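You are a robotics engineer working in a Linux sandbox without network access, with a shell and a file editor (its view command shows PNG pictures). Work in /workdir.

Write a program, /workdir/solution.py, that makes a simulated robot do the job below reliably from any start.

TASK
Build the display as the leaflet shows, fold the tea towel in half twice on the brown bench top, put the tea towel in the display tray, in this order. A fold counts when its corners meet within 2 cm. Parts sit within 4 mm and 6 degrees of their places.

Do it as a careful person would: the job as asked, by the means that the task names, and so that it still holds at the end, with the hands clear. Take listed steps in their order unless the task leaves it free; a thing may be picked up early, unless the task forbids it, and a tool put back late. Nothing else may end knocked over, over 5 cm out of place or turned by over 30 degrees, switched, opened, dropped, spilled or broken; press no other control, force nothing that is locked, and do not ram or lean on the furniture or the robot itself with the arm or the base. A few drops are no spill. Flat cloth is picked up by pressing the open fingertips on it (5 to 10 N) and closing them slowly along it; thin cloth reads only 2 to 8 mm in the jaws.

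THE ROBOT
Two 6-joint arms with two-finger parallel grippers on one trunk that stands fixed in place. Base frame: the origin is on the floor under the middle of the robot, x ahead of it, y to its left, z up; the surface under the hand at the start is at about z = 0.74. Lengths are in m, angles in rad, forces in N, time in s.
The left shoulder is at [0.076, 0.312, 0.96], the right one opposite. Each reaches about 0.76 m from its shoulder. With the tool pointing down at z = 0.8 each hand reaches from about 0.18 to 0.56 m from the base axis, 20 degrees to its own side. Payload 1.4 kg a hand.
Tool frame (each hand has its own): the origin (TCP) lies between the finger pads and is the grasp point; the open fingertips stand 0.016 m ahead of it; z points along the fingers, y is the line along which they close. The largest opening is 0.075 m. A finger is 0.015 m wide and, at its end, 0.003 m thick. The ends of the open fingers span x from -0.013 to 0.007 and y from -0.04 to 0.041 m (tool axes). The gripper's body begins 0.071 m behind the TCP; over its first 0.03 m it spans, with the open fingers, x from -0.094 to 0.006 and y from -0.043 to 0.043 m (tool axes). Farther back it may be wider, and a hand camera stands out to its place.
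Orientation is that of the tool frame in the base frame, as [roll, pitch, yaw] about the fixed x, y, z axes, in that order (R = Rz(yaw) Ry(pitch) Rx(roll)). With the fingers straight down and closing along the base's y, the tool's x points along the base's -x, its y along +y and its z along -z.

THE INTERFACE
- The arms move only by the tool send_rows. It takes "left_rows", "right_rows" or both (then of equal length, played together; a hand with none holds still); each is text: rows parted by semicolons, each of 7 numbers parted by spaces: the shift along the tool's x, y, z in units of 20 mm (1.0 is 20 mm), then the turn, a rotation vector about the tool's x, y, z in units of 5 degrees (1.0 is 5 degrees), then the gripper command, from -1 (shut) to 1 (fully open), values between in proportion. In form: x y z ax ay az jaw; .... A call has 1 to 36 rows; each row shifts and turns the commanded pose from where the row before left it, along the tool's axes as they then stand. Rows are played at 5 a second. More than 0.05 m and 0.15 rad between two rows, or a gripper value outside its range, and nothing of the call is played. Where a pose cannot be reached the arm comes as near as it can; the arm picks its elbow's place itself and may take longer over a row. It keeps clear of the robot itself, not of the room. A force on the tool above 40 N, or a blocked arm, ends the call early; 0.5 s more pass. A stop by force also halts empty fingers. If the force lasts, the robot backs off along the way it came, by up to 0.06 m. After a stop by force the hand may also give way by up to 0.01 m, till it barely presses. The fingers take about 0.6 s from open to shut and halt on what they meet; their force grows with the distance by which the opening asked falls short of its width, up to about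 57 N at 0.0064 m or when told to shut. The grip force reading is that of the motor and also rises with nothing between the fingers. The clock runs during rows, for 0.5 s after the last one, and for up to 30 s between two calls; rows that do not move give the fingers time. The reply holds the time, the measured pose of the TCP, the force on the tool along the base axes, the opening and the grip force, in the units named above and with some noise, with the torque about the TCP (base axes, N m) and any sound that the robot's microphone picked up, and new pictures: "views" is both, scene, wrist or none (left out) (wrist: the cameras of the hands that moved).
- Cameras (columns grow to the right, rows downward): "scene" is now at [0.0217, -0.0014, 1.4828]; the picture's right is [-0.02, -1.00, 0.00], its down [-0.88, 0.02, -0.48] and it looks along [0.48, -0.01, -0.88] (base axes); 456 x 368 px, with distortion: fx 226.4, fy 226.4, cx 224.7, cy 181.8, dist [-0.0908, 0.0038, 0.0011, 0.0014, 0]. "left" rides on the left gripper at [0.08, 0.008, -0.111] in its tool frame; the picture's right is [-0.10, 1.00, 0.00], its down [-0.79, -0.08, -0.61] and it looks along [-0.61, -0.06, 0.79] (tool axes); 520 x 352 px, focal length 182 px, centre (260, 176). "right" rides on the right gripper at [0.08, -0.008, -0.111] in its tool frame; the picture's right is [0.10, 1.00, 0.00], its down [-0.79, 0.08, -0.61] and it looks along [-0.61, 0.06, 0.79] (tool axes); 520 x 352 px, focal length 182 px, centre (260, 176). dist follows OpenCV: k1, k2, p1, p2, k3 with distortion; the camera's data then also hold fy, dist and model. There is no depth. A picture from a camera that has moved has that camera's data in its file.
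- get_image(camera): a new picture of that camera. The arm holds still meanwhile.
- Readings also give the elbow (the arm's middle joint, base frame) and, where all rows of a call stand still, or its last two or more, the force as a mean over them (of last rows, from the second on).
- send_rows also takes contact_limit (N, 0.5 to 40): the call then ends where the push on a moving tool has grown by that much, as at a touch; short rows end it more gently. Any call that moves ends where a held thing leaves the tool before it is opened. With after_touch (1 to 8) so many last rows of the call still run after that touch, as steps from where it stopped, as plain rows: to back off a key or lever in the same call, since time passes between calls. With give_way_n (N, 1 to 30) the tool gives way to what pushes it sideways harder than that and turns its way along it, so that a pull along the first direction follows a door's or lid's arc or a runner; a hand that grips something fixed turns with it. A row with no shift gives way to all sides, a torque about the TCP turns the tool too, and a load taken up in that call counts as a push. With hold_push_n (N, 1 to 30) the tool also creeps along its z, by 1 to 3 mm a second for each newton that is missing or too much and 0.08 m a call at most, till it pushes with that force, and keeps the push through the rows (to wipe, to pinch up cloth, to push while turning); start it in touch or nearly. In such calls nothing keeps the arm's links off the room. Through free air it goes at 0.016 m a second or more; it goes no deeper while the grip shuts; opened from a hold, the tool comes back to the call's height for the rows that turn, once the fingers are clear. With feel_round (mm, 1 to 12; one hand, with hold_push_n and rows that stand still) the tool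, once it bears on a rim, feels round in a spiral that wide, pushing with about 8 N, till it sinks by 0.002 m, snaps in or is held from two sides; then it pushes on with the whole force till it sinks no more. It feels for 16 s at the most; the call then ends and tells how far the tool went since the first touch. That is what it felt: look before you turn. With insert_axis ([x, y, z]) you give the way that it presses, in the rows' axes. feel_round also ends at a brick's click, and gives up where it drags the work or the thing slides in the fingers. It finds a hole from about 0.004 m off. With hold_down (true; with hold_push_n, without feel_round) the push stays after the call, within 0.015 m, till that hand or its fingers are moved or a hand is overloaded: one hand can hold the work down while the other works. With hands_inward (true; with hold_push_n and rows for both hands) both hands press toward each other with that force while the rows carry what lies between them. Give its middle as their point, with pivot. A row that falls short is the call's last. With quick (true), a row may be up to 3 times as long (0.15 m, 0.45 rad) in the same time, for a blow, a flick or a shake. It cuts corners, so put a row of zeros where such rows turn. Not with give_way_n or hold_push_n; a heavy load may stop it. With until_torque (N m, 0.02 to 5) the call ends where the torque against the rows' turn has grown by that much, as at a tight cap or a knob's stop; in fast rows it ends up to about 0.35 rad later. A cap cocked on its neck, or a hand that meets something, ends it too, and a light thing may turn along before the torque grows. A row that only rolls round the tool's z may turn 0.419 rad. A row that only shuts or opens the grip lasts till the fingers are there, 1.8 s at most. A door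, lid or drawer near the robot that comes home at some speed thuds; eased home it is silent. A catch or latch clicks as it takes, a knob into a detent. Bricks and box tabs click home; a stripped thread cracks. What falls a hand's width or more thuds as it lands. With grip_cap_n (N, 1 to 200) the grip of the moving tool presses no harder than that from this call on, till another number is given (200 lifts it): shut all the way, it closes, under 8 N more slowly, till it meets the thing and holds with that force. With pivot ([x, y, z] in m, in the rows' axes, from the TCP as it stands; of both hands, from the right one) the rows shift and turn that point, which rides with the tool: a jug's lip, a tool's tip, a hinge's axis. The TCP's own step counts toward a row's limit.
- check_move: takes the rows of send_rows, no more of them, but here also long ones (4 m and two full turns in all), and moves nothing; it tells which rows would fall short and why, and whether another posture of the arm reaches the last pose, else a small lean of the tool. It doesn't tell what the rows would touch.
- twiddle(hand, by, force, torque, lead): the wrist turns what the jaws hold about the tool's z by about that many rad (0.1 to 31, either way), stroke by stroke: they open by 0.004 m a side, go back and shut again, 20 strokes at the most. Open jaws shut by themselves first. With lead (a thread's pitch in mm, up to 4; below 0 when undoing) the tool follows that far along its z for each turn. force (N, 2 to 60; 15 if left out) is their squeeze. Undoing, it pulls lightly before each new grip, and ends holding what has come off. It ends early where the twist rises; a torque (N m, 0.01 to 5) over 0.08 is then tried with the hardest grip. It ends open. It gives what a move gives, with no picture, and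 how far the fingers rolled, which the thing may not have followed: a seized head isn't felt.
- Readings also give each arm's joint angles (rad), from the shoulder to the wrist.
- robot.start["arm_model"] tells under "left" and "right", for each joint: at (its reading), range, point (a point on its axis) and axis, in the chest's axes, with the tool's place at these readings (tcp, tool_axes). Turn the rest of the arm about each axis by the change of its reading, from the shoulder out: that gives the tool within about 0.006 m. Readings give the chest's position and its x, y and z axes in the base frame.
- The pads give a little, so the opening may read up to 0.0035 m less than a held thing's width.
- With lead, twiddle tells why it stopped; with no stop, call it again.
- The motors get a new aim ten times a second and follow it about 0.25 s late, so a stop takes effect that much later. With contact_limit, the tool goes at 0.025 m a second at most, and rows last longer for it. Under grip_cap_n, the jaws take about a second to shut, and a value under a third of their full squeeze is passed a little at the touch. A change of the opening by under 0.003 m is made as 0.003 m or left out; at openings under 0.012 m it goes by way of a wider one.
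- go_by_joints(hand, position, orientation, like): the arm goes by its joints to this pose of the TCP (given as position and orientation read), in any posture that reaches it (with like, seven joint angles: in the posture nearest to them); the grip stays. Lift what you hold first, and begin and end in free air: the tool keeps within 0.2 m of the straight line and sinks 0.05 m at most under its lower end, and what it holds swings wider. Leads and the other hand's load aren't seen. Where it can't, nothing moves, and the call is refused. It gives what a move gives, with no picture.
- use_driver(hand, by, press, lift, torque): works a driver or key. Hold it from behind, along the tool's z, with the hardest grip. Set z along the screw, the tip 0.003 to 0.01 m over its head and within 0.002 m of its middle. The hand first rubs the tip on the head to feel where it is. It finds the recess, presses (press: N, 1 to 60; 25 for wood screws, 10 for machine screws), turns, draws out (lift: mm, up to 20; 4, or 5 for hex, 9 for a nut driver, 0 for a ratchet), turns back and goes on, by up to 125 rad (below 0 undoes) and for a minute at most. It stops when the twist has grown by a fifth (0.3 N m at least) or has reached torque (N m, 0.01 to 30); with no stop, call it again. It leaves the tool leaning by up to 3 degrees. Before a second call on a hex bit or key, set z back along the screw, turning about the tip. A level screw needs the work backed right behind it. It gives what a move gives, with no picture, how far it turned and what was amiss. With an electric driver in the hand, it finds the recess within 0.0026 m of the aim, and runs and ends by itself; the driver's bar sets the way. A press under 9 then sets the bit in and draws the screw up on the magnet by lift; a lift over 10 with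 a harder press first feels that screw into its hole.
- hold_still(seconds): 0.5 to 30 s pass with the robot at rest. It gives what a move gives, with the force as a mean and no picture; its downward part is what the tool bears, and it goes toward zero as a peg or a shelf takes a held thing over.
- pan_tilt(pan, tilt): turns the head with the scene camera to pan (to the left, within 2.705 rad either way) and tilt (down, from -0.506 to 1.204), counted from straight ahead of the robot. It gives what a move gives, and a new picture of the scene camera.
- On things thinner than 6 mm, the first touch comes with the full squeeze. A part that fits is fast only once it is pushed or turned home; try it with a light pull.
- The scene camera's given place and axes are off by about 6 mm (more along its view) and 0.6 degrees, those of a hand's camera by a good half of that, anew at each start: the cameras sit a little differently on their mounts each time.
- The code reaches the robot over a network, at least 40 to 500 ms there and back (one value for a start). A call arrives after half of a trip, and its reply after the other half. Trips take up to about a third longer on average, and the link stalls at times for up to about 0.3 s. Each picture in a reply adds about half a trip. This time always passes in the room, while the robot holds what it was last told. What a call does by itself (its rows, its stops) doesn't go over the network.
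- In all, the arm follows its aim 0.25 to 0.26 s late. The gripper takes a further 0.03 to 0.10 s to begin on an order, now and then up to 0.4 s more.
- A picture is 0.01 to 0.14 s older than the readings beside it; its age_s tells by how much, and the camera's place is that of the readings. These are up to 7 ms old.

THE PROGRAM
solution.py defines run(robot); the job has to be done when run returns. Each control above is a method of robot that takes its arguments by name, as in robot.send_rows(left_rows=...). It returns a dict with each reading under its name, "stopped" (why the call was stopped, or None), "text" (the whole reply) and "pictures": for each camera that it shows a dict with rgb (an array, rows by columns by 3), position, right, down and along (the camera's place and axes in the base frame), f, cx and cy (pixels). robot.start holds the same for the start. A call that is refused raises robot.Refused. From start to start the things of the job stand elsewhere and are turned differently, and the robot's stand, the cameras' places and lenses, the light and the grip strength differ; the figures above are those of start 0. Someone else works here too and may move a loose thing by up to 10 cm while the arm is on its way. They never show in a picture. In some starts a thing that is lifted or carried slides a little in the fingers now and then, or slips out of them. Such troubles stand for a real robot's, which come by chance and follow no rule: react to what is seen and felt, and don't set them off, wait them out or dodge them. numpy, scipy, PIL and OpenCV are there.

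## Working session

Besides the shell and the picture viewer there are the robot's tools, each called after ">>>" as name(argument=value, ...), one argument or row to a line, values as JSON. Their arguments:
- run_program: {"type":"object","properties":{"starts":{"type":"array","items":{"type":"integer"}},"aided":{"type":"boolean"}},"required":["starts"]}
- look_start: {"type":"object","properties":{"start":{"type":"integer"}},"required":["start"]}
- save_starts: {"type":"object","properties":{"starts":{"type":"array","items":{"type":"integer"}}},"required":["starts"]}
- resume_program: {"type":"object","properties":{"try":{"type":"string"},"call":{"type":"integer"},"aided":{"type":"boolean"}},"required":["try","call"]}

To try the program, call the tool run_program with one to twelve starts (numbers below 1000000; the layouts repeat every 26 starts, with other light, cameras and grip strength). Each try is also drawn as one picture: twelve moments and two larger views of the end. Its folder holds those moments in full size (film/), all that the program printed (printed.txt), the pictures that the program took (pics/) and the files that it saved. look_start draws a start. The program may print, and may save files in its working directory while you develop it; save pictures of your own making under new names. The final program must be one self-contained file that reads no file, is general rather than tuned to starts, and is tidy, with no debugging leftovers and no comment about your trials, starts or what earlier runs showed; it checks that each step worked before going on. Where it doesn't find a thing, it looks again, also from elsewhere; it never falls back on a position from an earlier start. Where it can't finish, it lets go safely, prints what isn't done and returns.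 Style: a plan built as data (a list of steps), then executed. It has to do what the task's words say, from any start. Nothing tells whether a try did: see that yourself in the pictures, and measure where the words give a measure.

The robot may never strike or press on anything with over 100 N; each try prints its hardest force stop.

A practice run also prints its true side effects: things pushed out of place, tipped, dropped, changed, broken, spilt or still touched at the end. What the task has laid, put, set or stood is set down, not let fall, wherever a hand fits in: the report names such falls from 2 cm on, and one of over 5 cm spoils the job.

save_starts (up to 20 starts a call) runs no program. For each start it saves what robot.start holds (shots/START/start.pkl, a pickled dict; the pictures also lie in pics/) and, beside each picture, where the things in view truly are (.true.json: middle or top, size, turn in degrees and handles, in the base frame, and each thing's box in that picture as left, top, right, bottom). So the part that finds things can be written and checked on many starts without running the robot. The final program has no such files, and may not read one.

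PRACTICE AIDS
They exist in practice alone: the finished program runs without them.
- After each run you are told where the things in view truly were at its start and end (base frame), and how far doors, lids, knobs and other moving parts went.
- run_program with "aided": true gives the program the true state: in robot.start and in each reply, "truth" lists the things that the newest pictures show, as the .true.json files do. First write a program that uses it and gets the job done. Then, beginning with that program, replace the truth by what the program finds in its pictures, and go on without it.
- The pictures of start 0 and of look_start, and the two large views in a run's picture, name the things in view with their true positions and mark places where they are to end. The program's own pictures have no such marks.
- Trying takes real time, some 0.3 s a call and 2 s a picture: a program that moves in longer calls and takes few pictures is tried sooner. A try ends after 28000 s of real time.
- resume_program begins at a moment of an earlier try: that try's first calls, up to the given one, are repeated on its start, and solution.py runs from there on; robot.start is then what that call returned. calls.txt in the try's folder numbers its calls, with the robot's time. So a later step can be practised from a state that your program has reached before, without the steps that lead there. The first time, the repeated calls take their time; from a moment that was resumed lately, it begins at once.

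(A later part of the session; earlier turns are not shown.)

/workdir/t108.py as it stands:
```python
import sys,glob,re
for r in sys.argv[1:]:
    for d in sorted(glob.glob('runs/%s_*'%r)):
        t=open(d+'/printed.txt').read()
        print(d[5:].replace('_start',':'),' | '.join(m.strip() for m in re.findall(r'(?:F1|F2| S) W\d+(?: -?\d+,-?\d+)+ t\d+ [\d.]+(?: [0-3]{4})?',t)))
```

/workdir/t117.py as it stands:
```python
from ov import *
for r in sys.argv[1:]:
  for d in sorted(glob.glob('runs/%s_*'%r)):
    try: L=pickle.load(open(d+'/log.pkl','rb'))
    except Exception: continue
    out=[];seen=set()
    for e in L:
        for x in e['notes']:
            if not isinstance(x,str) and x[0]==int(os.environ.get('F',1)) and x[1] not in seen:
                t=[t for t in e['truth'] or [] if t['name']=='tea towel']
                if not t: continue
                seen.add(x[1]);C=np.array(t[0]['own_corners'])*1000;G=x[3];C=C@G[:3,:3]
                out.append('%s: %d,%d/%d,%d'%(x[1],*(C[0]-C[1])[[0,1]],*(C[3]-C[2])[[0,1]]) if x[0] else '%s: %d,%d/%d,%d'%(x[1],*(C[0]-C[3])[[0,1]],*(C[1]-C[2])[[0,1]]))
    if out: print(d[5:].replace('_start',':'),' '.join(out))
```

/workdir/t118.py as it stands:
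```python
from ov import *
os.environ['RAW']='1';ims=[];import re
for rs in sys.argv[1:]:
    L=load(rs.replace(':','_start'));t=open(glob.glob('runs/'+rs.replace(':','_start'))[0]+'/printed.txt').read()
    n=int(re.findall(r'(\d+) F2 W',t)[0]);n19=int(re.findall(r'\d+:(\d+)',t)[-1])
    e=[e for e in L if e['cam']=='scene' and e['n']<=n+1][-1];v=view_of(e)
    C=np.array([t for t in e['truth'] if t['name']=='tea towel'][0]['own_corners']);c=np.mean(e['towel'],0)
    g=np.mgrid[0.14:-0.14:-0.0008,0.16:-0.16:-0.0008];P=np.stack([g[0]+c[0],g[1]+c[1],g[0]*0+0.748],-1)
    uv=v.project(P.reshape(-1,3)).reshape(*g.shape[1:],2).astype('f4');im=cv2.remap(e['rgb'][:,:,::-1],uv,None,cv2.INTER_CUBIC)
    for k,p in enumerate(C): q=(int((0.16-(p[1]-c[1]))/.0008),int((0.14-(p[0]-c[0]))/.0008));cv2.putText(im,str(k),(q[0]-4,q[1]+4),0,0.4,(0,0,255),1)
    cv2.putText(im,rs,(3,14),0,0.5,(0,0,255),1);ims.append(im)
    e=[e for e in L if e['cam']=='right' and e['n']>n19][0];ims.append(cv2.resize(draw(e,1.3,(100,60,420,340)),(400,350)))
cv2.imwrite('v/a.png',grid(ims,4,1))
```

```bash
cd /workdir && python3 t117.py 054 055 056 057 058 2>/dev/null | head -40; python3 t108.py 050 053
```

```text
056:156 shut: -272,39/-266,39 0: -262,29/-260,32 1: -61,-9/-28,7 2: -52,-21/-38,1 open: 3,-34/-5,-8
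056:161 shut: -274,1/-268,18 0: -264,8/-256,23 1: -23,-16/-14,-2 2: -18,-20/-8,-4 open: 7,-21/-5,-4
056:166 shut: -267,47/-266,52 0: -248,47/-251,52 1: -60,-9/-48,-1 2: -64,-22/-55,-10 open: -7,-12/-3,-10
056:168 shut: -278,10/-270,18 0: -269,12/-262,20 1: -28,-8/-7,7 2: -26,-13/-9,8 open: 0,-17/-3,0
056:175 shut: -251,26/-265,33 0: -245,22/-261,29 1: -56,-15/-19,-6 2: -41,-23/-14,-7 open: -22,-22/-35,-11
056:183 shut: -274,-2/-265,16 0: -264,-2/-260,15 1: -13,-12/-4,7 2: -15,-13/-5,7 open: 5,-19/-6,5
056:186 shut: -244,62/-260,58 0: -236,49/-258,48 1: -62,-15/-36,9 2: -57,-30/-34,-4 open: 68,-19/70,-1
056:189 shut: -277,30/-272,26 0: -266,22/-273,28 1: -46,-1/-92,-4 2: -32,-9/-70,-32 open: -14,-15/-87,-39
056:196 shut: -275,54/-263,61 0: -263,43/-255,51 1: -50,-13/-17,-5 2: -38,-23/-20,-7 open: -4,-26/-2,-13
056:202 shut: -269,55/-265,54 0: -262,44/-259,45 1: -56,-8/-21,-4 2: -45,-19/-19,-6 open: -3,-18/-6,-5
050:156 F1 W6 6,0 4,2 t14 0.52 | F2 W17 -5,-7 -4,-5 3,-11 4,-9 t32 0.28 0321
050:158 F1 W8 6,4 -4,4 t17 0.52 | F2 W13 -6,-6 -3,-1 -4,-9 -1,-4 t36 0.27 0321
050:161 F1 W6 4,1 2,2 t17 0.52 | F2 W29 -8,-7 -4,-6 4,-22 8,-21 t38 0.26 0321
050:166 F1 W6 3,-2 -2,-2 t17 0.53 | F2 W10 -5,-2 -4,0 -1,0 0,2 t35 0.28 0321
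050:168 
050:175 F1 W11 8,4 -8,6 t17 0.52 | F2 W19 -16,-3 -3,7 -12,-10 1,0 t34 0.27 0321
050:183 F1 W5 3,0 -3,1 t17 0.52 | F2 W14 -11,-7 -1,6 -6,-8 4,5 t41 0.27 0321
050:186 F1 W39 0,-5 39,0 t24 0.51 | F2 W17 -7,-6 0,4 -3,-13 4,-3 t41 0.27 0321
050:189 F1 W21 -18,-8 -5,-8 t20 0.54 | F2 W25 -8,18 -11,13 7,0 4,-4 t43 0.26 0321
050:196 F1 W9 9,3 -5,3 t17 0.51 | F2 W20 -8,-4 -7,-3 -2,-15 -1,-13 t31 0.28 0321
050:202 F1 W7 7,2 -2,2 t16 0.52 | F2 W15 -7,-9 -4,1 -7,-11 -4,-1 t28 0.27 0321
050:207 F1 W8 5,3 -5,2 t18 0.52 | F2 W22 -8,3 -8,9 1,-16 1,-9 t32 0.27 0321
053:156 F1 W7 4,0 -4,2 t18 0.52 | F2 W26 -9,-7 -3,8 -4,-24 2,-8 t34 0.27 0321 | S W28 -12,-10 -25,-6 12,-19 -1,-14 t48 0.26
053:158 F1 W7 2,1 -4,1 t18 0.53 | F2 W23 -19,-10 -14,4 2,-13 7,1 t34 0.27 0321 | S W30 -24,-18 -16,0 -4,-20 4,-2 t48 0.27
053:161 F1 W41 -1,20 -37,15 t46 0.53 | F2 W65 -27,3 16,43 -44,-46 -1,-6 t49 0.28 0321 | S W55 5,27 8,48 -1,-25 2,-5 t57 0.27
053:166 F1 W6 5,-1 -1,0 t16 0.53 | F2 W11 -8,-1 -2,4 -4,-4 2,1 t35 0.27 0321 | S W14 5,-7 -4,-2 10,-1 1,4 t40 0.25
053:168 F1 W5 5,1 2,1 t16 0.53 | F2 W20 -14,-8 -13,-8 -2,-3 -1,-3 t33 0.27 0321 | S W28 -13,-10 -9,-7 -7,-16 -3,-12 t36 0.27
053:175 F1 W8 0,-1 -5,-2 t19 0.52 | F2 W23 -16,9 -7,11 -3,-6 6,-4 t38 0.28 0321 | S W21 7,11 -4,15 16,-4 5,-1 t51 0.25
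053:183 F1 W5 -1,-2 2,0 t28 0.52 | F2 W17 -9,2 4,6 -11,-9 2,-5 t33 0.27 0321 | S W18 1,-3 -6,-1 -2,-15 -9,-12 t35 0.25
053:186 F1 W6 4,-3 -2,-2 t17 0.53 | F2 W21 -19,-9 -1,0 -16,-8 2,1 t31 0.27 0321 | S W16 2,-10 -13,-7 12,-5 -3,-2 t35 0.25
053:189 F1 W8 3,0 -6,1 t21 0.51 | F2 W16 -8,-2 -4,-10 -3,-4 1,-12 t50 0.25 0321 | S W17 -1,0 -10,-12 5,1 -4,-11 t61 0.19
053:196 F1 W6 4,0 -3,0 t18 0.52 | F2 W15 -11,-3 -1,-1 -6,-9 4,-7 t36 0.27 0321 | S W22 -7,-10 -11,-8 1,-10 -3,-8 t49 0.25
053:202 F1 W19 5,6 -17,7 t29 0.52 | F2 W22 -15,0 -3,10 -10,-18 2,-7 t34 0.27 0321 | S W23 -12,1 11,15 -1,-6 22,7 t48 0.27
053:207 F1 W5 0,1 -2,0 t28 0.51 | F2 W14 -9,-5 -6,-6 -2,-5 1,-6 t19 0.27 0321 | S W15 0,-6 -7,-6 8,-8 1,-8 t41 0.27
```

```bash
cd /workdir && python3 t118.py 060:156 060:166 060:168 060:175 060:196 060:202 060:161 060:189
```

```text
(no output)
```

View /workdir/v/a.png

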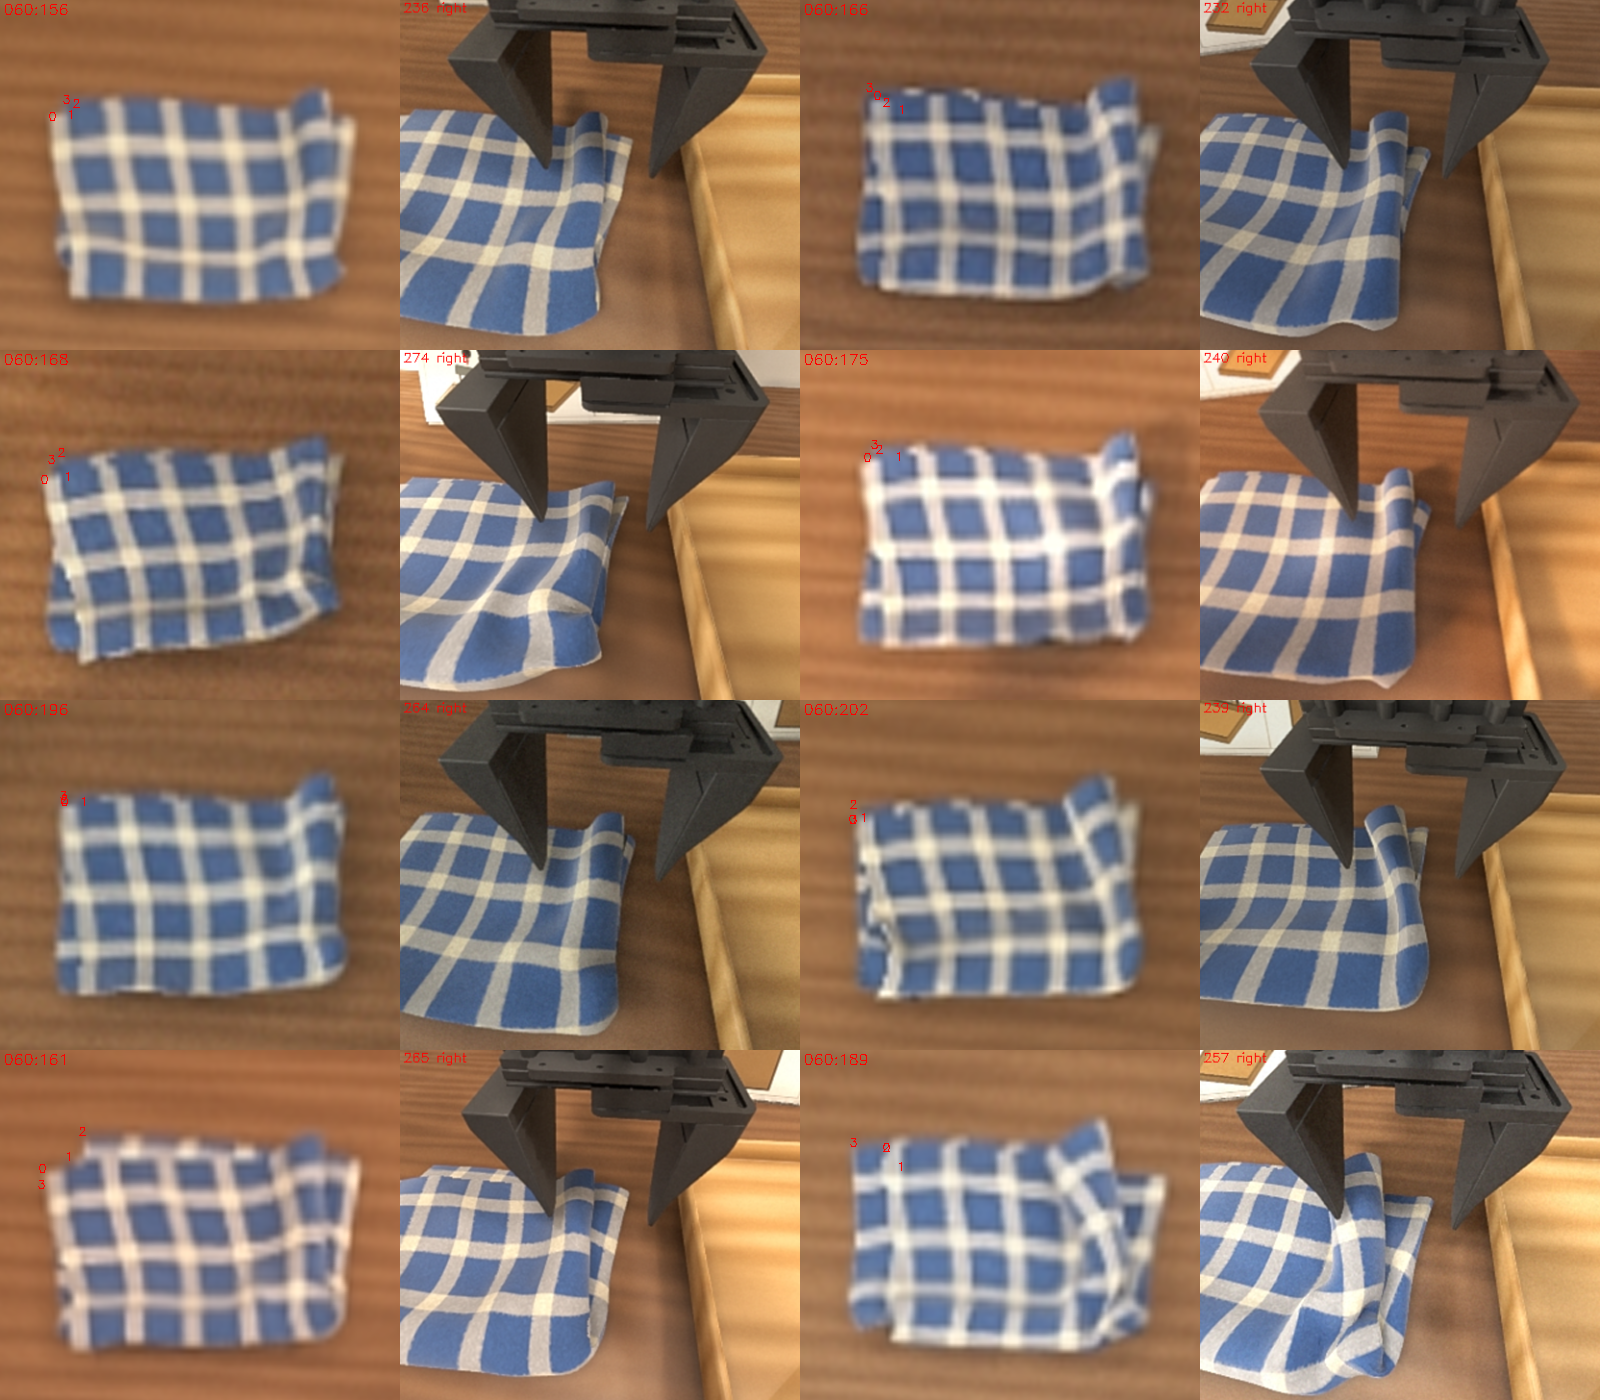

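```bash
cd /workdir && f=runs/053_start166/solution.py; grep -n "def make_plan" -A 28 $f; grep -n "^PAR" -A 8 $f | head -24; cat runs/053_start166/printed.txt; cat runs/053_start156/printed.txt; grep -n "^CONFIG" $f
```

```text
2467:def make_plan(job):
2468-    world = job.world
2469-    tray, sign = world.tray, world.sign
2470-    holes = [Socket(tray, (x, RAIL_Y, RAIL_Z), POST_DEPTH) for x in (HOLE_X, -HOLE_X)]
2471-    return [
2472-        ("calibrate the hand cameras", job.calibrate_cameras),
2473-        ("find the things", job.survey),
2474-        ("calibrate the left arm", job.calibrate_arm, "left"),
2475-        ("calibrate the right arm", job.calibrate_arm, "right"),
2476-        ("set the tray up for building", lambda: job.move_tray(job.building_place())),
2477-        ("fit the label", job.fit, world.label, Socket(tray, (0, RAIL_Y, RAIL_Z), LABEL_DEPTH)),
2478-        ("fit the first post", job.fit, world.posts[0], holes[0]),
2479-        ("fit the second post", job.fit, world.posts[1], holes[1]),
2480-        ("fit the sign", job.fit, sign, Socket(tray, SIGN_SEAT + UP * SIGN_DEPTH, SIGN_DEPTH)),
2481-        ("fit the hoop", job.fit, world.hoop, Socket(sign, (0, 0, 0.05), HOOP_DEPTH)),
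2482-        ("set the display straight", job.true_up, True),
2483-        ("slide the tray aside", lambda: job.move_tray(job.waiting_place())),
2484-        ("turn the towel", job.turn_towel, (0.11, 0.11)),
2485-        ("smooth the towel", job.smooth_towel),
2486-        ("fold the towel once", job.fold),
2487-        ("turn the doubled towel", job.turn_towel, (0.11, 0.06), 0),
2488-        ("fold the towel again", job.fold),
2489-        ("push the folded towel back", job.push_towel_back),
2490-        ("fetch the tray", job.fetch_tray),
2491-        ("lay the towel in the tray", job.stow_towel),
2492-        ("check the display", job.true_up),
2493-        ("take the hands away", job.recover),
2494-    ]
2495-
2060:PAR = dict(opening=0.052, force=8.0, lean=0.6, sweep=0.125, inset=0.014, off=0.01, drag=5.0, pull=0.002, carry=0.048, loose=0.012, spine=0.02,
2061-           force2=11.0, opening2=0.052, pace=0.006, clear=0.04, swing=0.6, leans=((0.6, 0.6), (0.3, 0.6)), leans2=((0.85, 1.1), (0.6, 0.85), (0.6, 0.6), (0.3, 0.6)), reach=0.004, pull2=0.002, tilt=0.45,
2062-           stack=0.001, roll=0.15, force3=10.0, stroke=0.03, light=3.0, release=0.024, head=0.018, pull3=0.007,
2063-           skew=-0.01, skew2=0.038, shift=0.0015, shift2=0.0, hand=1, gain=0.8, lift=0.062, gap=0.03)
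2064-TILTS = (0, -0.2, 0.15, -0.4, 0.3, 0.45, 0.58, 0.68, 0.75)
2065-
2066-
2067-def touch_pose(along, heading, tilt):
2068-    """A tool pose with the fingertips on the y axis of a frame on the bench."""
11:26 12:43 13:57 14:71  a -16 -7 w 2.2 2.2 L0.3 s125 < 6,2 0,3  > < 5,0 -1,0  >  123 F1 W6 5,-1 -1,0 t16 0.53
15:123 16:137  a 8 3 i13 i13 m1 w 2.2 3.1 L0.8 s125 < -6,2 0,5 5,4 > < -7,1 0,4 2,0 >  199 F2 W11 -8,-1 -2,4 -4,-4 2,1 t35 0.27 0321
17:199 18:213 19:238  a 1 -2 w 3.1 3.4 L-0.3 s0  280 S W14 5,-7 -4,-2 10,-1 1,4 t40 0.25
  in tray [27. 23.]
calls 281 sim 600s real 922s cpu 30s
11:26 12:45 13:59 14:73  a -17 -5 w 2.4 2.4 L0.6 s125 < 4,3 -5,4  > < 4,0 -4,2  >  125 F1 W7 4,0 -4,2 t18 0.52
15:125 16:137  a 4 4 i12 i11 m1 w 6.3 7.7 L0.8 s125 < -13,-4 -1,8 3,-8 > < -9,-7 -2,8 2,-9 >  200 F2 W26 -9,-7 -3,8 -4,-24 2,-8 t34 0.27 0321
17:200 18:214 19:254  a -4 -2 w 8.4 6.6 L-0.2 s0  295 S W28 -12,-10 -25,-6 12,-19 -1,-14 t48 0.26
  in tray [20. 28.]
calls 296 sim 660s real 931s cpu 31s
2550:CONFIG={'exp': 'full', 'verbose': 0, 'acts': '', 'skip': (4, 5, 6, 7, 8, 9, 10, 20), 'last': 19, 'par': [{'relay': 1, 'watch': (1, 2), 'tags': ('shut', 2, 'open')}, {'relay': 1, 'spine': 0.009, 'watch': (1, 2), 'tags': ('shut', 2, 'open')}]}
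```

```bash
cd /workdir && f=runs/053_start166/solution.py; a=$(grep -n "^TRAY_MIDDLE" $f | cut -d: -f1); b=$(grep -n "^ATTEMPTS" $f | cut -d: -f1); sed -n "${a},${b}p" $f > /tmp/o53.py; diff /tmp/o53.py src/o_towel.py | grep '^<' | cut -c1-190; python3 t108.py 051 052 054 055 | cut -c1-170
```

```text
051:260 F1 W6 3,0 -3,1 t17 0.52 | F2 W17 -15,-8 -2,3 -9,-8 4,3 t44 0.26 0321 | S W24 -13,-19 -9,-8 -1,-4 3,6 t48 0.25
051:263 F1 W5 2,0 2,0 t17 0.54
051:265 F1 W8 3,-3 -5,-3 t16 0.52 | F2 W32 -6,-1 -24,0 25,-2 7,-1 t30 0.27 0321 | S W36 -9,-8 -7,0 14,-32 16,-23 t51 0.25
051:268 F1 W6 2,-1 -1,0 t18 0.51 | F2 W11 -7,-1 -8,-2 0,-1 -1,-2 t29 0.27 0321 | S W18 -2,-3 9,-2 6,5 17,6 t38 0.24
051:272 F1 W7 7,1 4,3 t15 0.52 | F2 W10 -8,-3 -1,-3 -4,-3 3,-3 t23 0.28 0321 | S W23 -1,-5 -2,-8 -4,-13 -5,-17 t34 0.28
051:279 F1 W6 4,1 -4,1 t17 0.52 | F2 W15 -12,-3 -1,7 -7,-9 4,1 t31 0.27 0321 | S W19 -15,-11 -11,1 -3,-15 1,-2 t37 0.27
051:287 F1 W7 6,3 -1,4 t17 0.53 | F2 W19 -11,-1 -1,9 -7,-15 3,-4 t49 0.26 0321 | S W20 -1,-3 -6,5 -1,-18 -6,-10 t43 0.26
051:292 
051:296 F1 W12 1,1 -5,-4 t19 0.53 | F2 W22 -12,0 -5,12 1,-12 8,0 t41 0.27 0321 | S W16 0,5 1,8 4,-4 5,-1 t48 0.25
051:300 
051:308 F1 W6 3,-1 -2,-1 t18 0.53
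051:311 F1 W8 5,3 -5,4 t17 0.53 | F2 W18 -15,3 -1,12 -9,-9 5,0 t36 0.27 0321 | S W17 -12,2 -5,12 -5,-10 2,0 t50 0.25
052:260 
052:263 F1 W6 4,-2 4,-1 t17 0.53 | F2 W22 -17,-9 -4,-3 -12,-11 1,-5 t27 0.27 0321
052:265 
052:268 F1 W7 5,-1 4,-1 t18 0.53 | F2 W14 -7,-9 -4,-11 -3,1 0,-1 t38 0.26 0321 | S W235 14,8 9,-4 226,6 221,-6 t43 0.4
052:272 F1 W48 -2,22 -48,9 t39 0.52 | F2 W40 -6,37 8,35 -5,4 9,3 t49 0.27 0321 | S W221 6,-36 -3,-35 220,6 211,7 t49 0.44
052:279 F1 W8 7,4 -5,4 t17 0.52 | F2 W26 -19,-7 -2,10 -16,-18 1,0 t32 0.27 0321 | S W256 19,4 2,-5 253,31 236,21 t43 0.42
052:287 
052:292 F1 W6 4,-2 -2,-3 t18 0.53 | F2 W39 -20,33 -12,15 -3,17 5,-1 t54 0.26 0321 | S W121 -3,-9 -53,-20 116,-31 66,-41 t40 0.25
052:296 F1 W6 -1,-1 -4,-1 t18 0.54 | F2 W31 -18,22 6,27 -22,0 2,5 t36 0.27 0231 | S W192 18,46 -155,51 191,-16 17,-11 t49 0.27
052:300 
052:308 F1 W23 2,12 -20,9 t35 0.52 | F2 W36 -3,35 6,32 -8,3 1,0 t43 0.26 0321 | S W152 -1,-5 8,-32 141,2 150,-24 t51 0.29
052:311 F1 W6 1,1 -4,2 t18 0.53 | F2 W27 -9,24 9,25 -16,1 2,2 t42 0.28 0321 | S W228 2,-26 0,-9 227,7 225,24 t50 0.42
054:161 F1 W6 3,2 1,3 t27 0.52
055:156 F1 W8 7,3 -5,4 t17 0.52 | F2 W13 -11,-7 -7,-2 -3,-2 1,3 t29 0.28 0321
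055:158 F1 W24 2,12 -21,10 t28 0.52 | F2 W37 -33,-15 -8,14 -24,-27 1,2 t29 0.28 0321
055:161 F1 W17 -3,0 -15,-1 t20 0.51 | F2 W44 -4,20 6,31 2,13 12,24 t43 0.28 0231
055:166 F1 W9 7,4 -2,5 t29 0.52 | F2 W23 -8,3 -5,2 -5,19 -2,18 t34 0.28 0231
055:168 F1 W5 -2,2 1,1 t27 0.52 | F2 W25 -6,9 -16,6 3,-13 -7,-16 t40 0.26 0321
055:175 F1 W6 0,1 -3,0 t18 0.53 | F2 W22 -8,5 -14,3 10,-1 4,-3 t41 0.26 0321
055:183 F1 W5 -3,2 -3,1 t18 0.53 | F2 W19 -5,5 -3,12 0,-11 2,-4 t42 0.27 0321
055:186 F1 W8 0,2 -6,1 t18 0.52 | F2 W45 18,11 -45,-3 37,7 -26,-7 t43 0.27 0231
055:189 F1 W7 -2,0 -4,0 t19 0.53 | F2 W111 -36,81 -21,39 -25,62 -10,20 t43 0.29 0231
055:196 F1 W8 7,4 0,6 t28 0.5 | F2 W16 -12,-6 -8,-2 -3,-10 1,-6 t38 0.27 0321
055:202 F1 W7 7,-1 5,-1 t16 0.53 | F2 W263 24,-184 -114,-169 -9,-62 -148,-48 t32 0.4 0231
055:207 F1 W5 -1,0 2,0 t28 0.52 | F2 W34 -22,17 6,20 -33,-1 -5,2 t44 0.24 0231sed: -e expression #1, char 1: unknown command: ','
```

```bash
cd /workdir && f=runs/053_start166/solution.py; b=$(grep -n "^ATTEMPTS" $f | cut -d: -f1); sed -n "2055,${b}p" $f > /tmp/o53.py; cat /tmp/o53.py
```

```text
                break
        return at[2] < 4 - depth


TIPS = np.array([0, 0, 0.017])
PAR = dict(opening=0.052, force=8.0, lean=0.6, sweep=0.125, inset=0.014, off=0.01, drag=5.0, pull=0.002, carry=0.048, loose=0.012, spine=0.02,
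           force2=11.0, opening2=0.052, pace=0.006, clear=0.04, swing=0.6, leans=((0.6, 0.6), (0.3, 0.6)), leans2=((0.85, 1.1), (0.6, 0.85), (0.6, 0.6), (0.3, 0.6)), reach=0.004, pull2=0.002, tilt=0.45,
           stack=0.001, roll=0.15, force3=10.0, stroke=0.03, light=3.0, release=0.024, head=0.018, pull3=0.007,
           skew=-0.01, skew2=0.038, shift=0.0015, shift2=0.0, hand=1, gain=0.8, lift=0.062, gap=0.03)
TILTS = (0, -0.2, 0.15, -0.4, 0.3, 0.45, 0.58, 0.68, 0.75)


def touch_pose(along, heading, tilt):
    """A tool pose with the fingertips on the y axis of a frame on the bench."""
    return pose([0, along, 0.001 + 0.005 * abs(np.sin(tilt))], tool_axes(heading, tilt)) @ pose(-TIPS)


def footprint(T, size, height=0.01):
    return [(box(*size, 0, height), T)]


def strip_shifts(before, after, closed):
    """How far along x the cloth has moved between two strips, outside either finger, as the jaws closed so far."""
    inward, shifts = np.arange(-8, closed / 0.0005 + 1, dtype=int), []
    for span, steps in ((np.arange(70, 145), inward), (np.arange(256, 331), -inward)):
        misses = [np.nanvar(after[:, span] - before[:, span - k]) for k in steps]
        shifts.append(steps[np.nanargmin(misses)] * 0.0005)
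    return np.array(shifts)


class Lay:
    """Lifting the towel along a line and laying it down behind that. The line's frame has its y along it and its x
    toward the robot; `head` is how much cloth lies on that side of the shut jaws once it is laid, `tail` how much
    on the other. For each end of the line, `insets` tells how far inside the towel the fingertips stand, and
    `tilts` how they are best tilted."""

    def __init__(self, towel, turn, goal):
        self.turn, self.goal = turn, goal
        self.across, self.width = np.abs(turn[:2, :2] @ towel.size)
        self.crease = towel.T @ pose(R=turn)

    @property
    def ends(self):
        return {end: (self.width / 2 - inset - 0.004, self.tilts[end]) for end, inset in self.insets.items()}

    @property
    def result(self):
        return Outline(self.goal @ pose([self.head - self.depth / 2, 0, 0], rz(-np.pi / 2)), (self.width, self.depth))

    def hands(self, touches, width):
        return {side: self.hand(self.crease, G, width) for side, G in touches.items()}

    def legs(self, again=False):
        """The line's way from where it is pinched, or else from where it has been laid, to where it is laid."""
        lean, laid = self.landing[0][2], self.goal @ pose([0, 0, 0.004 + 0.02 * abs(self.lean)], ry(self.lean))
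        rise = ([laid, self.goal @ pose([-0.03, 0, 0.05], ry(lean)), self.goal @ pose([0.02 - self.lift, 0, self.lift], ry(lean))]
                if again else [self.crease, shifted(self.crease, UP * 0.03), self.crease @ pose(UP * self.lift, ry(lean))])
        stops = [*zip(rise, (0.008, 0.014, 0.02)), *((self.goal @ pose([x, 0, z], ry(lean)), 0.012) for x, z, lean in self.landing), (laid, 0)]
        return [line(A, B, stride, 0.08) for (A, stride), (B, _) in zip(stops, stops[1:])]

    def frames(self):
        return [self.crease] + [S for leg in self.legs() for S in leg[::-3][::-1]]


class Fold(Lay):
    """Lifting the towel along its middle. Once it is doubled, its lower ply is caught by the margin that shows at
    the loose side."""

    def __init__(self, towel, goal, lean, swing, sweep, doubled):
        super().__init__(towel, min((rz(0), rz(np.pi)), key=lambda turn: (towel.T[:3, :3] @ turn)[0, 0]), goal)
        self.loose = PAR["hand"] * doubled
        self.insets = {end: {0: PAR["inset"], 1: PAR["loose"], -1: PAR["spine"]}[end * self.loose] for end in (1, -1)}
        self.tilts = {end: PAR["tilt"] * (end == self.loose) for end in (1, -1)}
        self.opening, self.pull = [PAR[key + "2" * doubled] for key in ("opening", "pull")]
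        self.force = (PAR["force2" if doubled else "force"], PAR["force"])
        self.depth, self.head, self.tail = self.across / 2, 0.0, (self.across - self.opening) / 2
        self.lean, self.sweep, self.lift, self.release = lean, sweep, self.tail + PAR["clear"], 0.024
        self.heading, self.toes, self.wide = np.pi / 2, np.array([-0.5, 0.5]) * self.opening, OPENING
        self.gain, self.skew, self.shift = 0.0, PAR["skew" + "2" * doubled], PAR["shift" + "2" * doubled]
        self.landing = [(-self.tail - sweep, self.lift, swing), (-self.tail - sweep, self.tail + 0.018, swing),
                        (0.025 - self.tail, self.tail - 0.015, swing), (-0.03, 0.05, swing)]

    def hand(self, S, G, width):
        """The pose of a hand that holds at G, with the line at S. Only the hand at the loose side leans far."""
        return S @ pose(R=ry(min(0, PAR["swing"] + np.arcsin(S[2, 0])) * (G[1, 3] * self.loose < 0))) @ G

    @property
    def ground(self):
        """The part of the bench that the cloth passes over as it is laid."""
        return footprint(self.goal @ pose([-(self.depth + self.sweep - 0.04) / 2, 0, 0]), (self.depth + self.sweep - 0.02, self.width), 0.15)

    def mark(self, world, view, y):
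        """How far along x the towel's middle line, along which a stripe has its edge, lies from the crease at y."""
        seen = world.stripe(view, self.crease @ pose([0, y, 0]))
        stripe = world.stripes[0] * self.turn[0, 0] * STRIPE / 2
        return None if seen is None else (seen - stripe + CHECK / 2) % CHECK - CHECK / 2 - self.skew * y - self.shift


class Stow(Lay):
    """Lifting both ends of the folded towel's last crease just over the tray's far wall, and drawing it in."""

    def __init__(self, towel, tray, lean):
        self.opening, self.force, self.pull, self.loose = PAR["carry"], PAR["force3"], PAR["pull3"], 0
        self.depth, self.head, self.heading, self.toes, self.wide = towel.size[1], PAR["head"], np.pi, np.zeros(1), self.opening
        x = self.depth / 2 - self.head - 0.004
        super().__init__(towel, rz(np.pi / 2), tray @ pose([x, -0.015, 0.005]))
        self.crease = self.crease @ pose([self.depth / 2 - self.head, 0, 0])
        self.insets, self.tilts = dict.fromkeys((1, -1), self.opening - PAR["off"]), dict.fromkeys((1, -1), 0.0)
        self.lean, self.lift, self.release, self.gain = lean, PAR["lift"], PAR["release"], PAR["gain"]
        self.landing = [(-0.12 - x, self.lift - 0.005, 0.3 * lean), (-0.08 - x, self.lift - 0.005, 0.4 * lean), (-0.02, 0.022, lean)]

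    def hand(self, S, G, width):
        """The inner finger holds the plies down while the outer one pushes their ends up against it."""
        tips, end = apply(G, TIPS), np.sign(G[1, 3])
        roll = np.arcsin(PAR["stack"] / max(width, PAR["stack"] / np.sin(PAR["roll"])))
        return S @ pose(tips, rx(-end * roll)) @ pose(Y_AXIS * end * width / 2 - tips) @ G

    def mark(self, world, view, y):
        """How far along x the towel's side lies from where it was thought to be at y."""
        edge = world.cloth_edge(view, self.crease @ pose([0, y, 0.002], rz(-np.pi / 2)), 0.03, self.head)
        return None if len(edge) < 5 else np.median(apply(inv(self.crease), edge)[:, 0]) - self.head


class Folder(Builder):
    """Folds the towel by lifting it along its middle and laying it down to one side."""

    folds, cloth_held = 0, False

    def view_towel(self):
        for side in SIDE:
            self.park(side)
        view = self.world.picture("scene")
        if not self.world.find_towel(view):
            raise Trouble("the towel is not to be seen")
        if not self.folds:
            self.world.read_stripes(view)

    def touches(self, frames, ends, headings, width, hand=lambda S, G, width: S @ G):
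        """How both hands best follow these frames: their poses there. `ends` gives, for each end of y, how far out
        the fingertips go and the best tilt; `width` is the jaws' at the start and at the end."""
        way, choices, widths = np.sign(frames[0][1, 1] + frames[-1][1, 1]), [], [width] * 3 + [width / 3] * len(frames)
        tall = [s for thing in self.world.things if thing is not self.world.tray for s in thing.solids] + BEAM
        for side, s in SIDE.items():
            arm, rated, (out, best) = self.arm[side], [], ends[-s * way]
            for G, tilt in [(touch_pose(-s * way * out, s * way * heading, tilt), tilt) for heading in headings for tilt in TILTS
                            if not best or abs(tilt - best) < 0.16]:
                first, last = hand(frames[0], G, width), hand(frames[-1], G, width / 2)
                poses = [shifted(first, UP * 0.05), drawn_back(last, 0.05), first] + [hand(S, G, 0.0) for S in frames]
                if all(clearance(hand_solids(side, T, 0.0), BEAM, 0.012) >= 0.012 * self.care for T in poses[:-7:-1]) and all(
                        arm.ease(T) > 0.08 * self.care for T in poses):
                    rated.append((min(0.3, *map(arm.ease, poses)) - (0.4 + 2 * best) * abs(tilt - best), G, poses))
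            if not rated:
                return None
            choices.append(rated)

        @cache
        def clear(k, j):
            side, poses = list(SIDE)[k], choices[k][j][2]
            return all(self.fits(side, T, tall, 0.012, 0, width=w)
                       and self.fits(side, T, self.world.tray.solids + BENCH, 0.003, 0, width=width / 3) for T, w in zip(poses, widths))

        for (i, left), (j, right) in sorted(product(*map(enumerate, choices)), key=lambda pair: -pair[0][1][0] - pair[1][1][0]):
            arms = ([arm.solids(arm.solve(T), w) for arm, T in zip(self.arm.values(), pair)] for *pair, w in zip(left[2], right[2], widths))
            if all(clearance(*pair) > 0.012 + 0.008 * self.care for pair in arms) and clear(0, i) and clear(1, j):
                return {"left": left[1], "right": right[1]}
        return None

    def best_of(self, options, what):
        """The first of the options, in order of cost, for which a way is found."""
        options = sorted(options, key=lambda option: option[0])
        for self.care in (1.0, 0.4):
            for _, plan, *arguments in options:
                found = plan(*arguments)
                if found:
                    return (*arguments, found)
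        raise Trouble(f"no way to {what}")

    def others(self, *left_out):
        return [s for thing in self.world.things if thing not in left_out for s in thing.solids]

    def plan_lay(self, lay):
        if not lay.head and clearance(lay.ground, self.others()) < 0.02 * self.care:
            return None
        return self.touches(lay.frames(), lay.ends, [lay.heading], lay.opening, lay.hand)

    def hover(self, poses, width):
        self.rig.set_jaws({side: width for side in poses})
        for side, T in poses.items():
            self.go(side, shifted(T, UP * 0.05))
        if self.world.towel_moved(self.world.picture("scene")):
            raise Trouble("the towel is not where it was")

    def edge_miss(self, view, lay, G, height=0.002):
        """How far along the crease the fingertips at G have to go to stand rightly inside the towel's edge."""
        end = np.sign(G[1, 3])
        frame, out = lay.crease @ pose([-lay.head, 0, height], rz(np.pi * (end < 0))), end * apply(G, FINGERTIP * (1, 0, 1))[1]
        x, y, _ = apply(inv(frame), self.world.cloth_edge(view, frame, 0.055, out + lay.insets[end])).T
        if len(x) < 10:
            return 0.0
        edge, inset = np.polyval(np.polyfit(x, y, 2), (lay.toes + lay.head) * end).min(), lay.insets[end]
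        stripe = self.world.stripe(view, frame @ pose([0, edge - 0.025, -0.002], rz(-np.pi / 2)), CHECK / 2)
        if end == lay.loose and stripe is not None:
            inset = max(0.003, 0.025 + stripe - STRIPE / 2 - PAR["reach"])
            self.note("i%.0f" % (inset * 1000))
        return end * (edge - inset - out)

    def aim_pinch(self, lay, touches):
        """Moves the crease onto what the hands' cameras show of the towel, and the hands to its ends."""
        views = {side: self.world.picture(side) for side in SIDE}
        ys = [apply(G, TIPS)[1] * 0.85 for G in touches.values()]
        marks = [lay.mark(self.world, views[side], y) for side, y in zip(touches, ys)]
        self.note(marks)
        if None not in marks:
            marks[np.argmax(np.abs(marks))] -= CHECK * round((marks[0] - marks[1]) / CHECK) * (1, -1)[np.argmax(np.abs(marks))]
            slope, shift = np.polyfit(ys, marks, 1)
            lay.crease = lay.crease @ pose([shift, 0, 0], rz(-slope))
        for side, G in touches.items():
            touches[side] = shifted(G, Y_AXIS * self.edge_miss(views[side], lay, G))

    def find_margin(self, lay, touches):
        """Presses the fingertips on the towel, and sets those at its loose side anew till they stand on the margin."""
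        frame, side = lay.crease, "left" if lay.loose < 0 else "right"
        for _ in range(3):
            self.bear_down({side: [frame @ G] * 3 for side, G in touches.items()}, lay.force)
            G = inv(frame) @ self.arm[side].tool
            miss = self.edge_miss(self.world.picture(side), lay, G, apply(G, FINGERTIP * (1, 0, 1))[2] - 0.001)
            self.note(miss)
            if abs(miss) < 0.0025:
                return
            self.rig.follow({side: [shifted(frame @ touches[side], UP * z) for z in (0.004, 0.012)]}, free=False)
            touches[side] = shifted(touches[side], Y_AXIS * miss)
            self.come_down({side: frame @ touches[side]})

    def come_down(self, poses):
        above = {side: shifted(T, UP * 0.015) for side, T in poses.items()}
        self.rig.follow({side: line(self.arm[side].tool, T, 0.012) for side, T in above.items()})
        self.rig.settle(above, 0.001, 3)
        self.rig.follow({side: [shifted(T, UP * z) for z in (0.01, 0.006, 0.003)] for side, T in poses.items()}, free=False)

    def bear_down(self, paths, force, ramp=True, **options):
        force = dict(zip(SIDE, np.ones(2) * force))
        return self.rig.track({side: [self.arm[side].pressing(T, apply(T, TIPS), -UP * force[side] * min(1, (k + 1) / 3 if ramp else 1))
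                                      for k, T in enumerate(poses)] for side, poses in paths.items()}, free=False, **options)

    def lift_off(self, sides=SIDE, **options):
        self.rig.follow({side: line(self.arm[side].tool, drawn_back(self.arm[side].tool, 0.06), 0.01) for side in sides},
                        free=False, **options)

    def strip(self, side, lay):
        """What a hand's camera shows of the cloth along the line of its fingertips."""
        tips = apply(inv(lay.crease) @ self.arm[side].tool, FINGERTIP * (1, 0, 1))
        T = lay.crease @ pose([*tips[:2], 0.002], rx(np.pi * (tips[1] > 0)))
        return self.world.cloth_strip(self.world.picture(side), T)

    def pinch(self, lay, touches):
        """Presses the open fingertips on the towel and shuts them step by step, keeping the hands on their way."""
        self.bear_down({side: [T] * 4 for side, T in lay.hands(touches, lay.opening).items()}, lay.force)
        ends = np.sign([G[1, 3] for G in touches.values()])

        def drift():
            return ends * [(apply(inv(lay.crease) @ arm.tool, TIPS) - apply(lay.hand(pose(), touches[side], arm.width), TIPS))[1]
                           for side, arm in self.arm.items()]

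        start, leads, rolls = drift(), np.zeros(2), np.zeros(2)
        strips = {side: self.strip(side, lay) for side in SIDE if not lay.head}
        for width in [*np.arange(lay.opening - PAR["pace"], 0.012, -PAR["pace"]), 0.0, 0.0]:
            led = {side: pose(Y_AXIS * lead, ry(roll)) @ G for (side, G), lead, roll in zip(touches.items(), leads * ends, rolls)}
            paths = {side: [T] * 2 for side, T in lay.hands(led, width).items()}
            any(self.bear_down(paths, lay.force, False, jaws=dict.fromkeys(SIDE, [jaw_for(width)])) for _ in range(3))
            if width > 0.033 and strips:
                shifts = [strip_shifts(strip, self.strip(side, lay), lay.opening - width) for side, strip in strips.items()]
                self.note(tuple(shifts))
                rolls = np.clip(10 * np.sum(shifts, 1), -0.07, 0.07)
            leads = np.clip(leads - lay.gain * (drift() - start + 0.001), -0.02, 0.01)
        self.note("shut")
        if min(arm.width for arm in self.arm.values()) < 0.001:
            self.rig.set_jaws({side: lay.opening for side in touches}, 6)
            self.lift_off(touches)
            raise Trouble("the fingers have not caught the towel")

    def lay(self, lay, touches):
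        self.hover(lay.hands(touches, lay.opening), lay.opening)
        self.lay_now = lay
        self.aim_pinch(lay, touches)
        self.come_down(lay.hands(touches, lay.opening))
        if lay.loose:
            self.find_margin(lay, touches)
        self.note("down")
        self.pinch(lay, touches)
        self.cloth_held = True
        grips = {side: shifted(G, Y_AXIS * lay.pull * np.sign(G[1, 3])) for side, G in touches.items()}
        for attempt in range(3):
            for k, leg in enumerate(lay.legs(attempt > 0)):
                self.rig.follow({side: [lay.hand(S, G, 0.0) for S in leg] for side, G in grips.items()}, free=False)
                self.note(k)
            if self.lies_well(lay, attempt):
                break
        widths = np.linspace(0, lay.release, 5)[[1, 2, 3, 4, 4, 4]]
        self.rig.follow({side: [lay.hand(leg[-1], G, width) for width in widths] for side, G in grips.items()},
                        jaws=dict.fromkeys(SIDE, [jaw_for(width) for width in widths]), free=False)
        self.note("open")
        self.cloth_held = False
        self.lift_off(jaws=dict.fromkeys(SIDE, np.linspace(jaw_for(lay.release), jaw_for(lay.wide), 8)))
        self.world.towel, self.folds = lay.result, self.folds + 1
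        self.world.stripes = self.world.stripes @ lay.turn[:2, :2] @ rz(-np.pi / 2)[:2, :2]

    def lies_well(self, lay, attempt):
        return True

    def note(self, tag):
        pass

    def fold(self):
        """Doubles the towel across the side that points more nearly away from the robot."""
        self.view_towel()
        towel, near = self.world.towel, max(0.27, self.world.front + 0.03)
        options = [(dx + 2 * abs(dy) + 0.5 * abs(yaw) - (lean + swing) / 2 - 6 * sweep, self.plan_lay,
                    Fold(towel, pose([near + dx, dy, BENCH_Z], rz(np.pi + yaw)), lean, swing, sweep, self.folds))
                   for dx, dy, yaw, (lean, swing), sweep in product(np.arange(6 if self.folds else 3) * 0.03, (0, -0.04, 0.04, -0.08, 0.08), (0, -0.25, 0.25),
                                                           PAR["leans" + "2" * self.folds], PAR["sweep"] - np.arange(3) * 0.03)]
        self.lay(*self.best_of(options, "fold the towel"))

    def plan_turn(self, goal, spot):
        towel, across = self.world.towel, pose(R=rz(heading_of(spot) - np.pi / 2))
        outlines = [thing.corners for thing in self.world.things if thing.known and not thing.parent]
        path = slide_path(towel.T, goal, Outline(pose(), towel.size).corners, outlines, 0.015 * self.care)
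        if all(T[0, 3] - abs(T[0, :2] @ spot) > self.world.front + 0.02 for T in path):
            touches = self.touches([T @ across for T in path[:1] + path[::-4][::-1]], dict.fromkeys((1, -1), (np.hypot(*spot), 0.0)),
                                   np.radians(np.arange(0, 360, 45)), 0.0)
            return touches and (path, {side: across @ G for side, G in touches.items()})

    def turn_towel(self, spot, way=None):
        """Slides the towel round under fingertips at a spot and the opposite one, till its long side points this way
        (degrees). The blue end of the flat towel goes to the near side, so that the light one comes to lie on top."""
        self.view_towel()
        towel, front = self.world.towel, self.world.front
        options, (a, b) = [], spot
        way = 180 * (self.world.stripes[0] > 0) if way is None else way
        for yaw, x, y in product((-18, 0, 18), max(0.33, front + towel.size[0] / 2 - 0.08) + np.arange(6) * 0.025,
                                 np.arange(-2, 3) * 0.04):
            goal = pose([x, y, BENCH_Z], rz(np.radians(way + yaw)))
            overhang = max(0, front - Outline(goal, towel.size).corners[:, 0].min())
            half = blend(towel.T, goal, 0.5)
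            spot = max(((a, b), (-a, b)), key=lambda spot: abs(half[1, :2] @ spot))
            options.append((2 * overhang + gap(towel.T, goal) @ np.array([0.5, 0.05]) + 0.001 * abs(yaw) + 2 * abs(y) + 4 * max(0, x - 0.43),
                            self.plan_turn, goal, spot))
        self.slide_towel(*self.best_of(options, "turn the towel")[-1])

    def slide_towel(self, path, touches):
        self.stroke({side: [T @ G for T in path] for side, G in touches.items()}, PAR["drag"])
        self.world.towel = Outline(path[-1], self.world.towel.size)

    def stroke(self, paths, force):
        """Draws the fingertips along the cloth."""
        self.hover({side: poses[0] for side, poses in paths.items()}, 0.0)
        self.come_down({side: poses[0] for side, poses in paths.items()})
        self.bear_down({side: poses[:1] * 2 + poses + poses[-1:] for side, poses in paths.items()}, force)
        self.lift_off()

    def smooth_towel(self):
        """Strokes the towel outward across the diagonal along which turning it may have raised a ridge."""
        self.view_towel()
        towel = self.world.towel
        options = [(-a, self.plan_turn, towel.T, (a, 0.09)) for a in (0.12, 0.09, 0.06)]
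        touches = self.best_of(options, "smooth the towel")[-1][1]
        self.stroke({side: [towel.T @ shifted(G, unit(apply(G, TIPS) * (1, 1, 0)) * out) for out in np.linspace(0, PAR["stroke"], 7)]
                     for side, G in touches.items()}, PAR["light"])

    def stows(self, T):
        """Ways to draw the towel into the tray at T."""
        return [(-lean, self.plan_lay, Stow(self.world.towel, T, lean)) for lean in (-0.2, -0.35, -0.5, -0.65)]

    def tray_before(self, towel):
        """The tray's pose with its far wall along the folded towel's crease, and the display at the right."""
        return towel @ pose(R=rz(np.pi / 2)) @ pose([self.world.towel.size[1] / 2 + PAR["gap"] + 0.1175, 0.015, 0])

    def plan_tray(self, goal):
        """Whether the folded towel could be stowed from this place."""
        world = self.world
        before = world.tray.local, world.towel
        world.tray.local, world.towel = self.tray_before(goal), Outline(goal, world.towel.size)
        standing = [s for thing in (world.leaflet, world.block) for s in thing.solids]
        found = (clearance(world.tray.solids + footprint(goal, world.towel.size), standing) > 0.015 * self.care
                 and any(plan(lay) for _, plan, lay in self.stows(world.tray.T)))
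        world.tray.local, world.towel = before
        return found and self.plan_turn(goal, (0.075, 0.01))

    def push_towel_back(self):
        """Slides the folded towel away from the robot, to make room for the tray in front of it."""
        self.view_towel()
        towel = self.world.towel
        front, behind = self.world.front, 0.1175 + PAR["gap"] + towel.size[1] / 2
        options = [(abs(x - max(0.33, front + 0.11)) + abs(y) / 2, self.plan_tray, pose([x + behind, y, BENCH_Z], rz(np.pi / 2)))
                   for x, y in product(np.arange(0.26, 0.38, 0.015), (0, -0.04, 0.04)) if x > front + 0.05]
        self.slide_towel(*self.best_of(options, "make room for the tray")[-1])

    def fetch_tray(self):
        self.view_towel()
        self.move_tray(self.tray_before(self.world.towel.T))

    def stow_towel(self):
        self.view_towel()
        self.locate(self.world.tray)
        self.lay(*self.best_of(self.stows(self.world.tray.T), "lay the towel in the tray"))

    def waiting_place(self):
        return pose([max(0.36, self.world.front + 0.18), self.world.towel.corners[:, 1].min() - 0.27, BENCH_Z], rz(-np.pi / 2))


ATTEMPTS = 5
```

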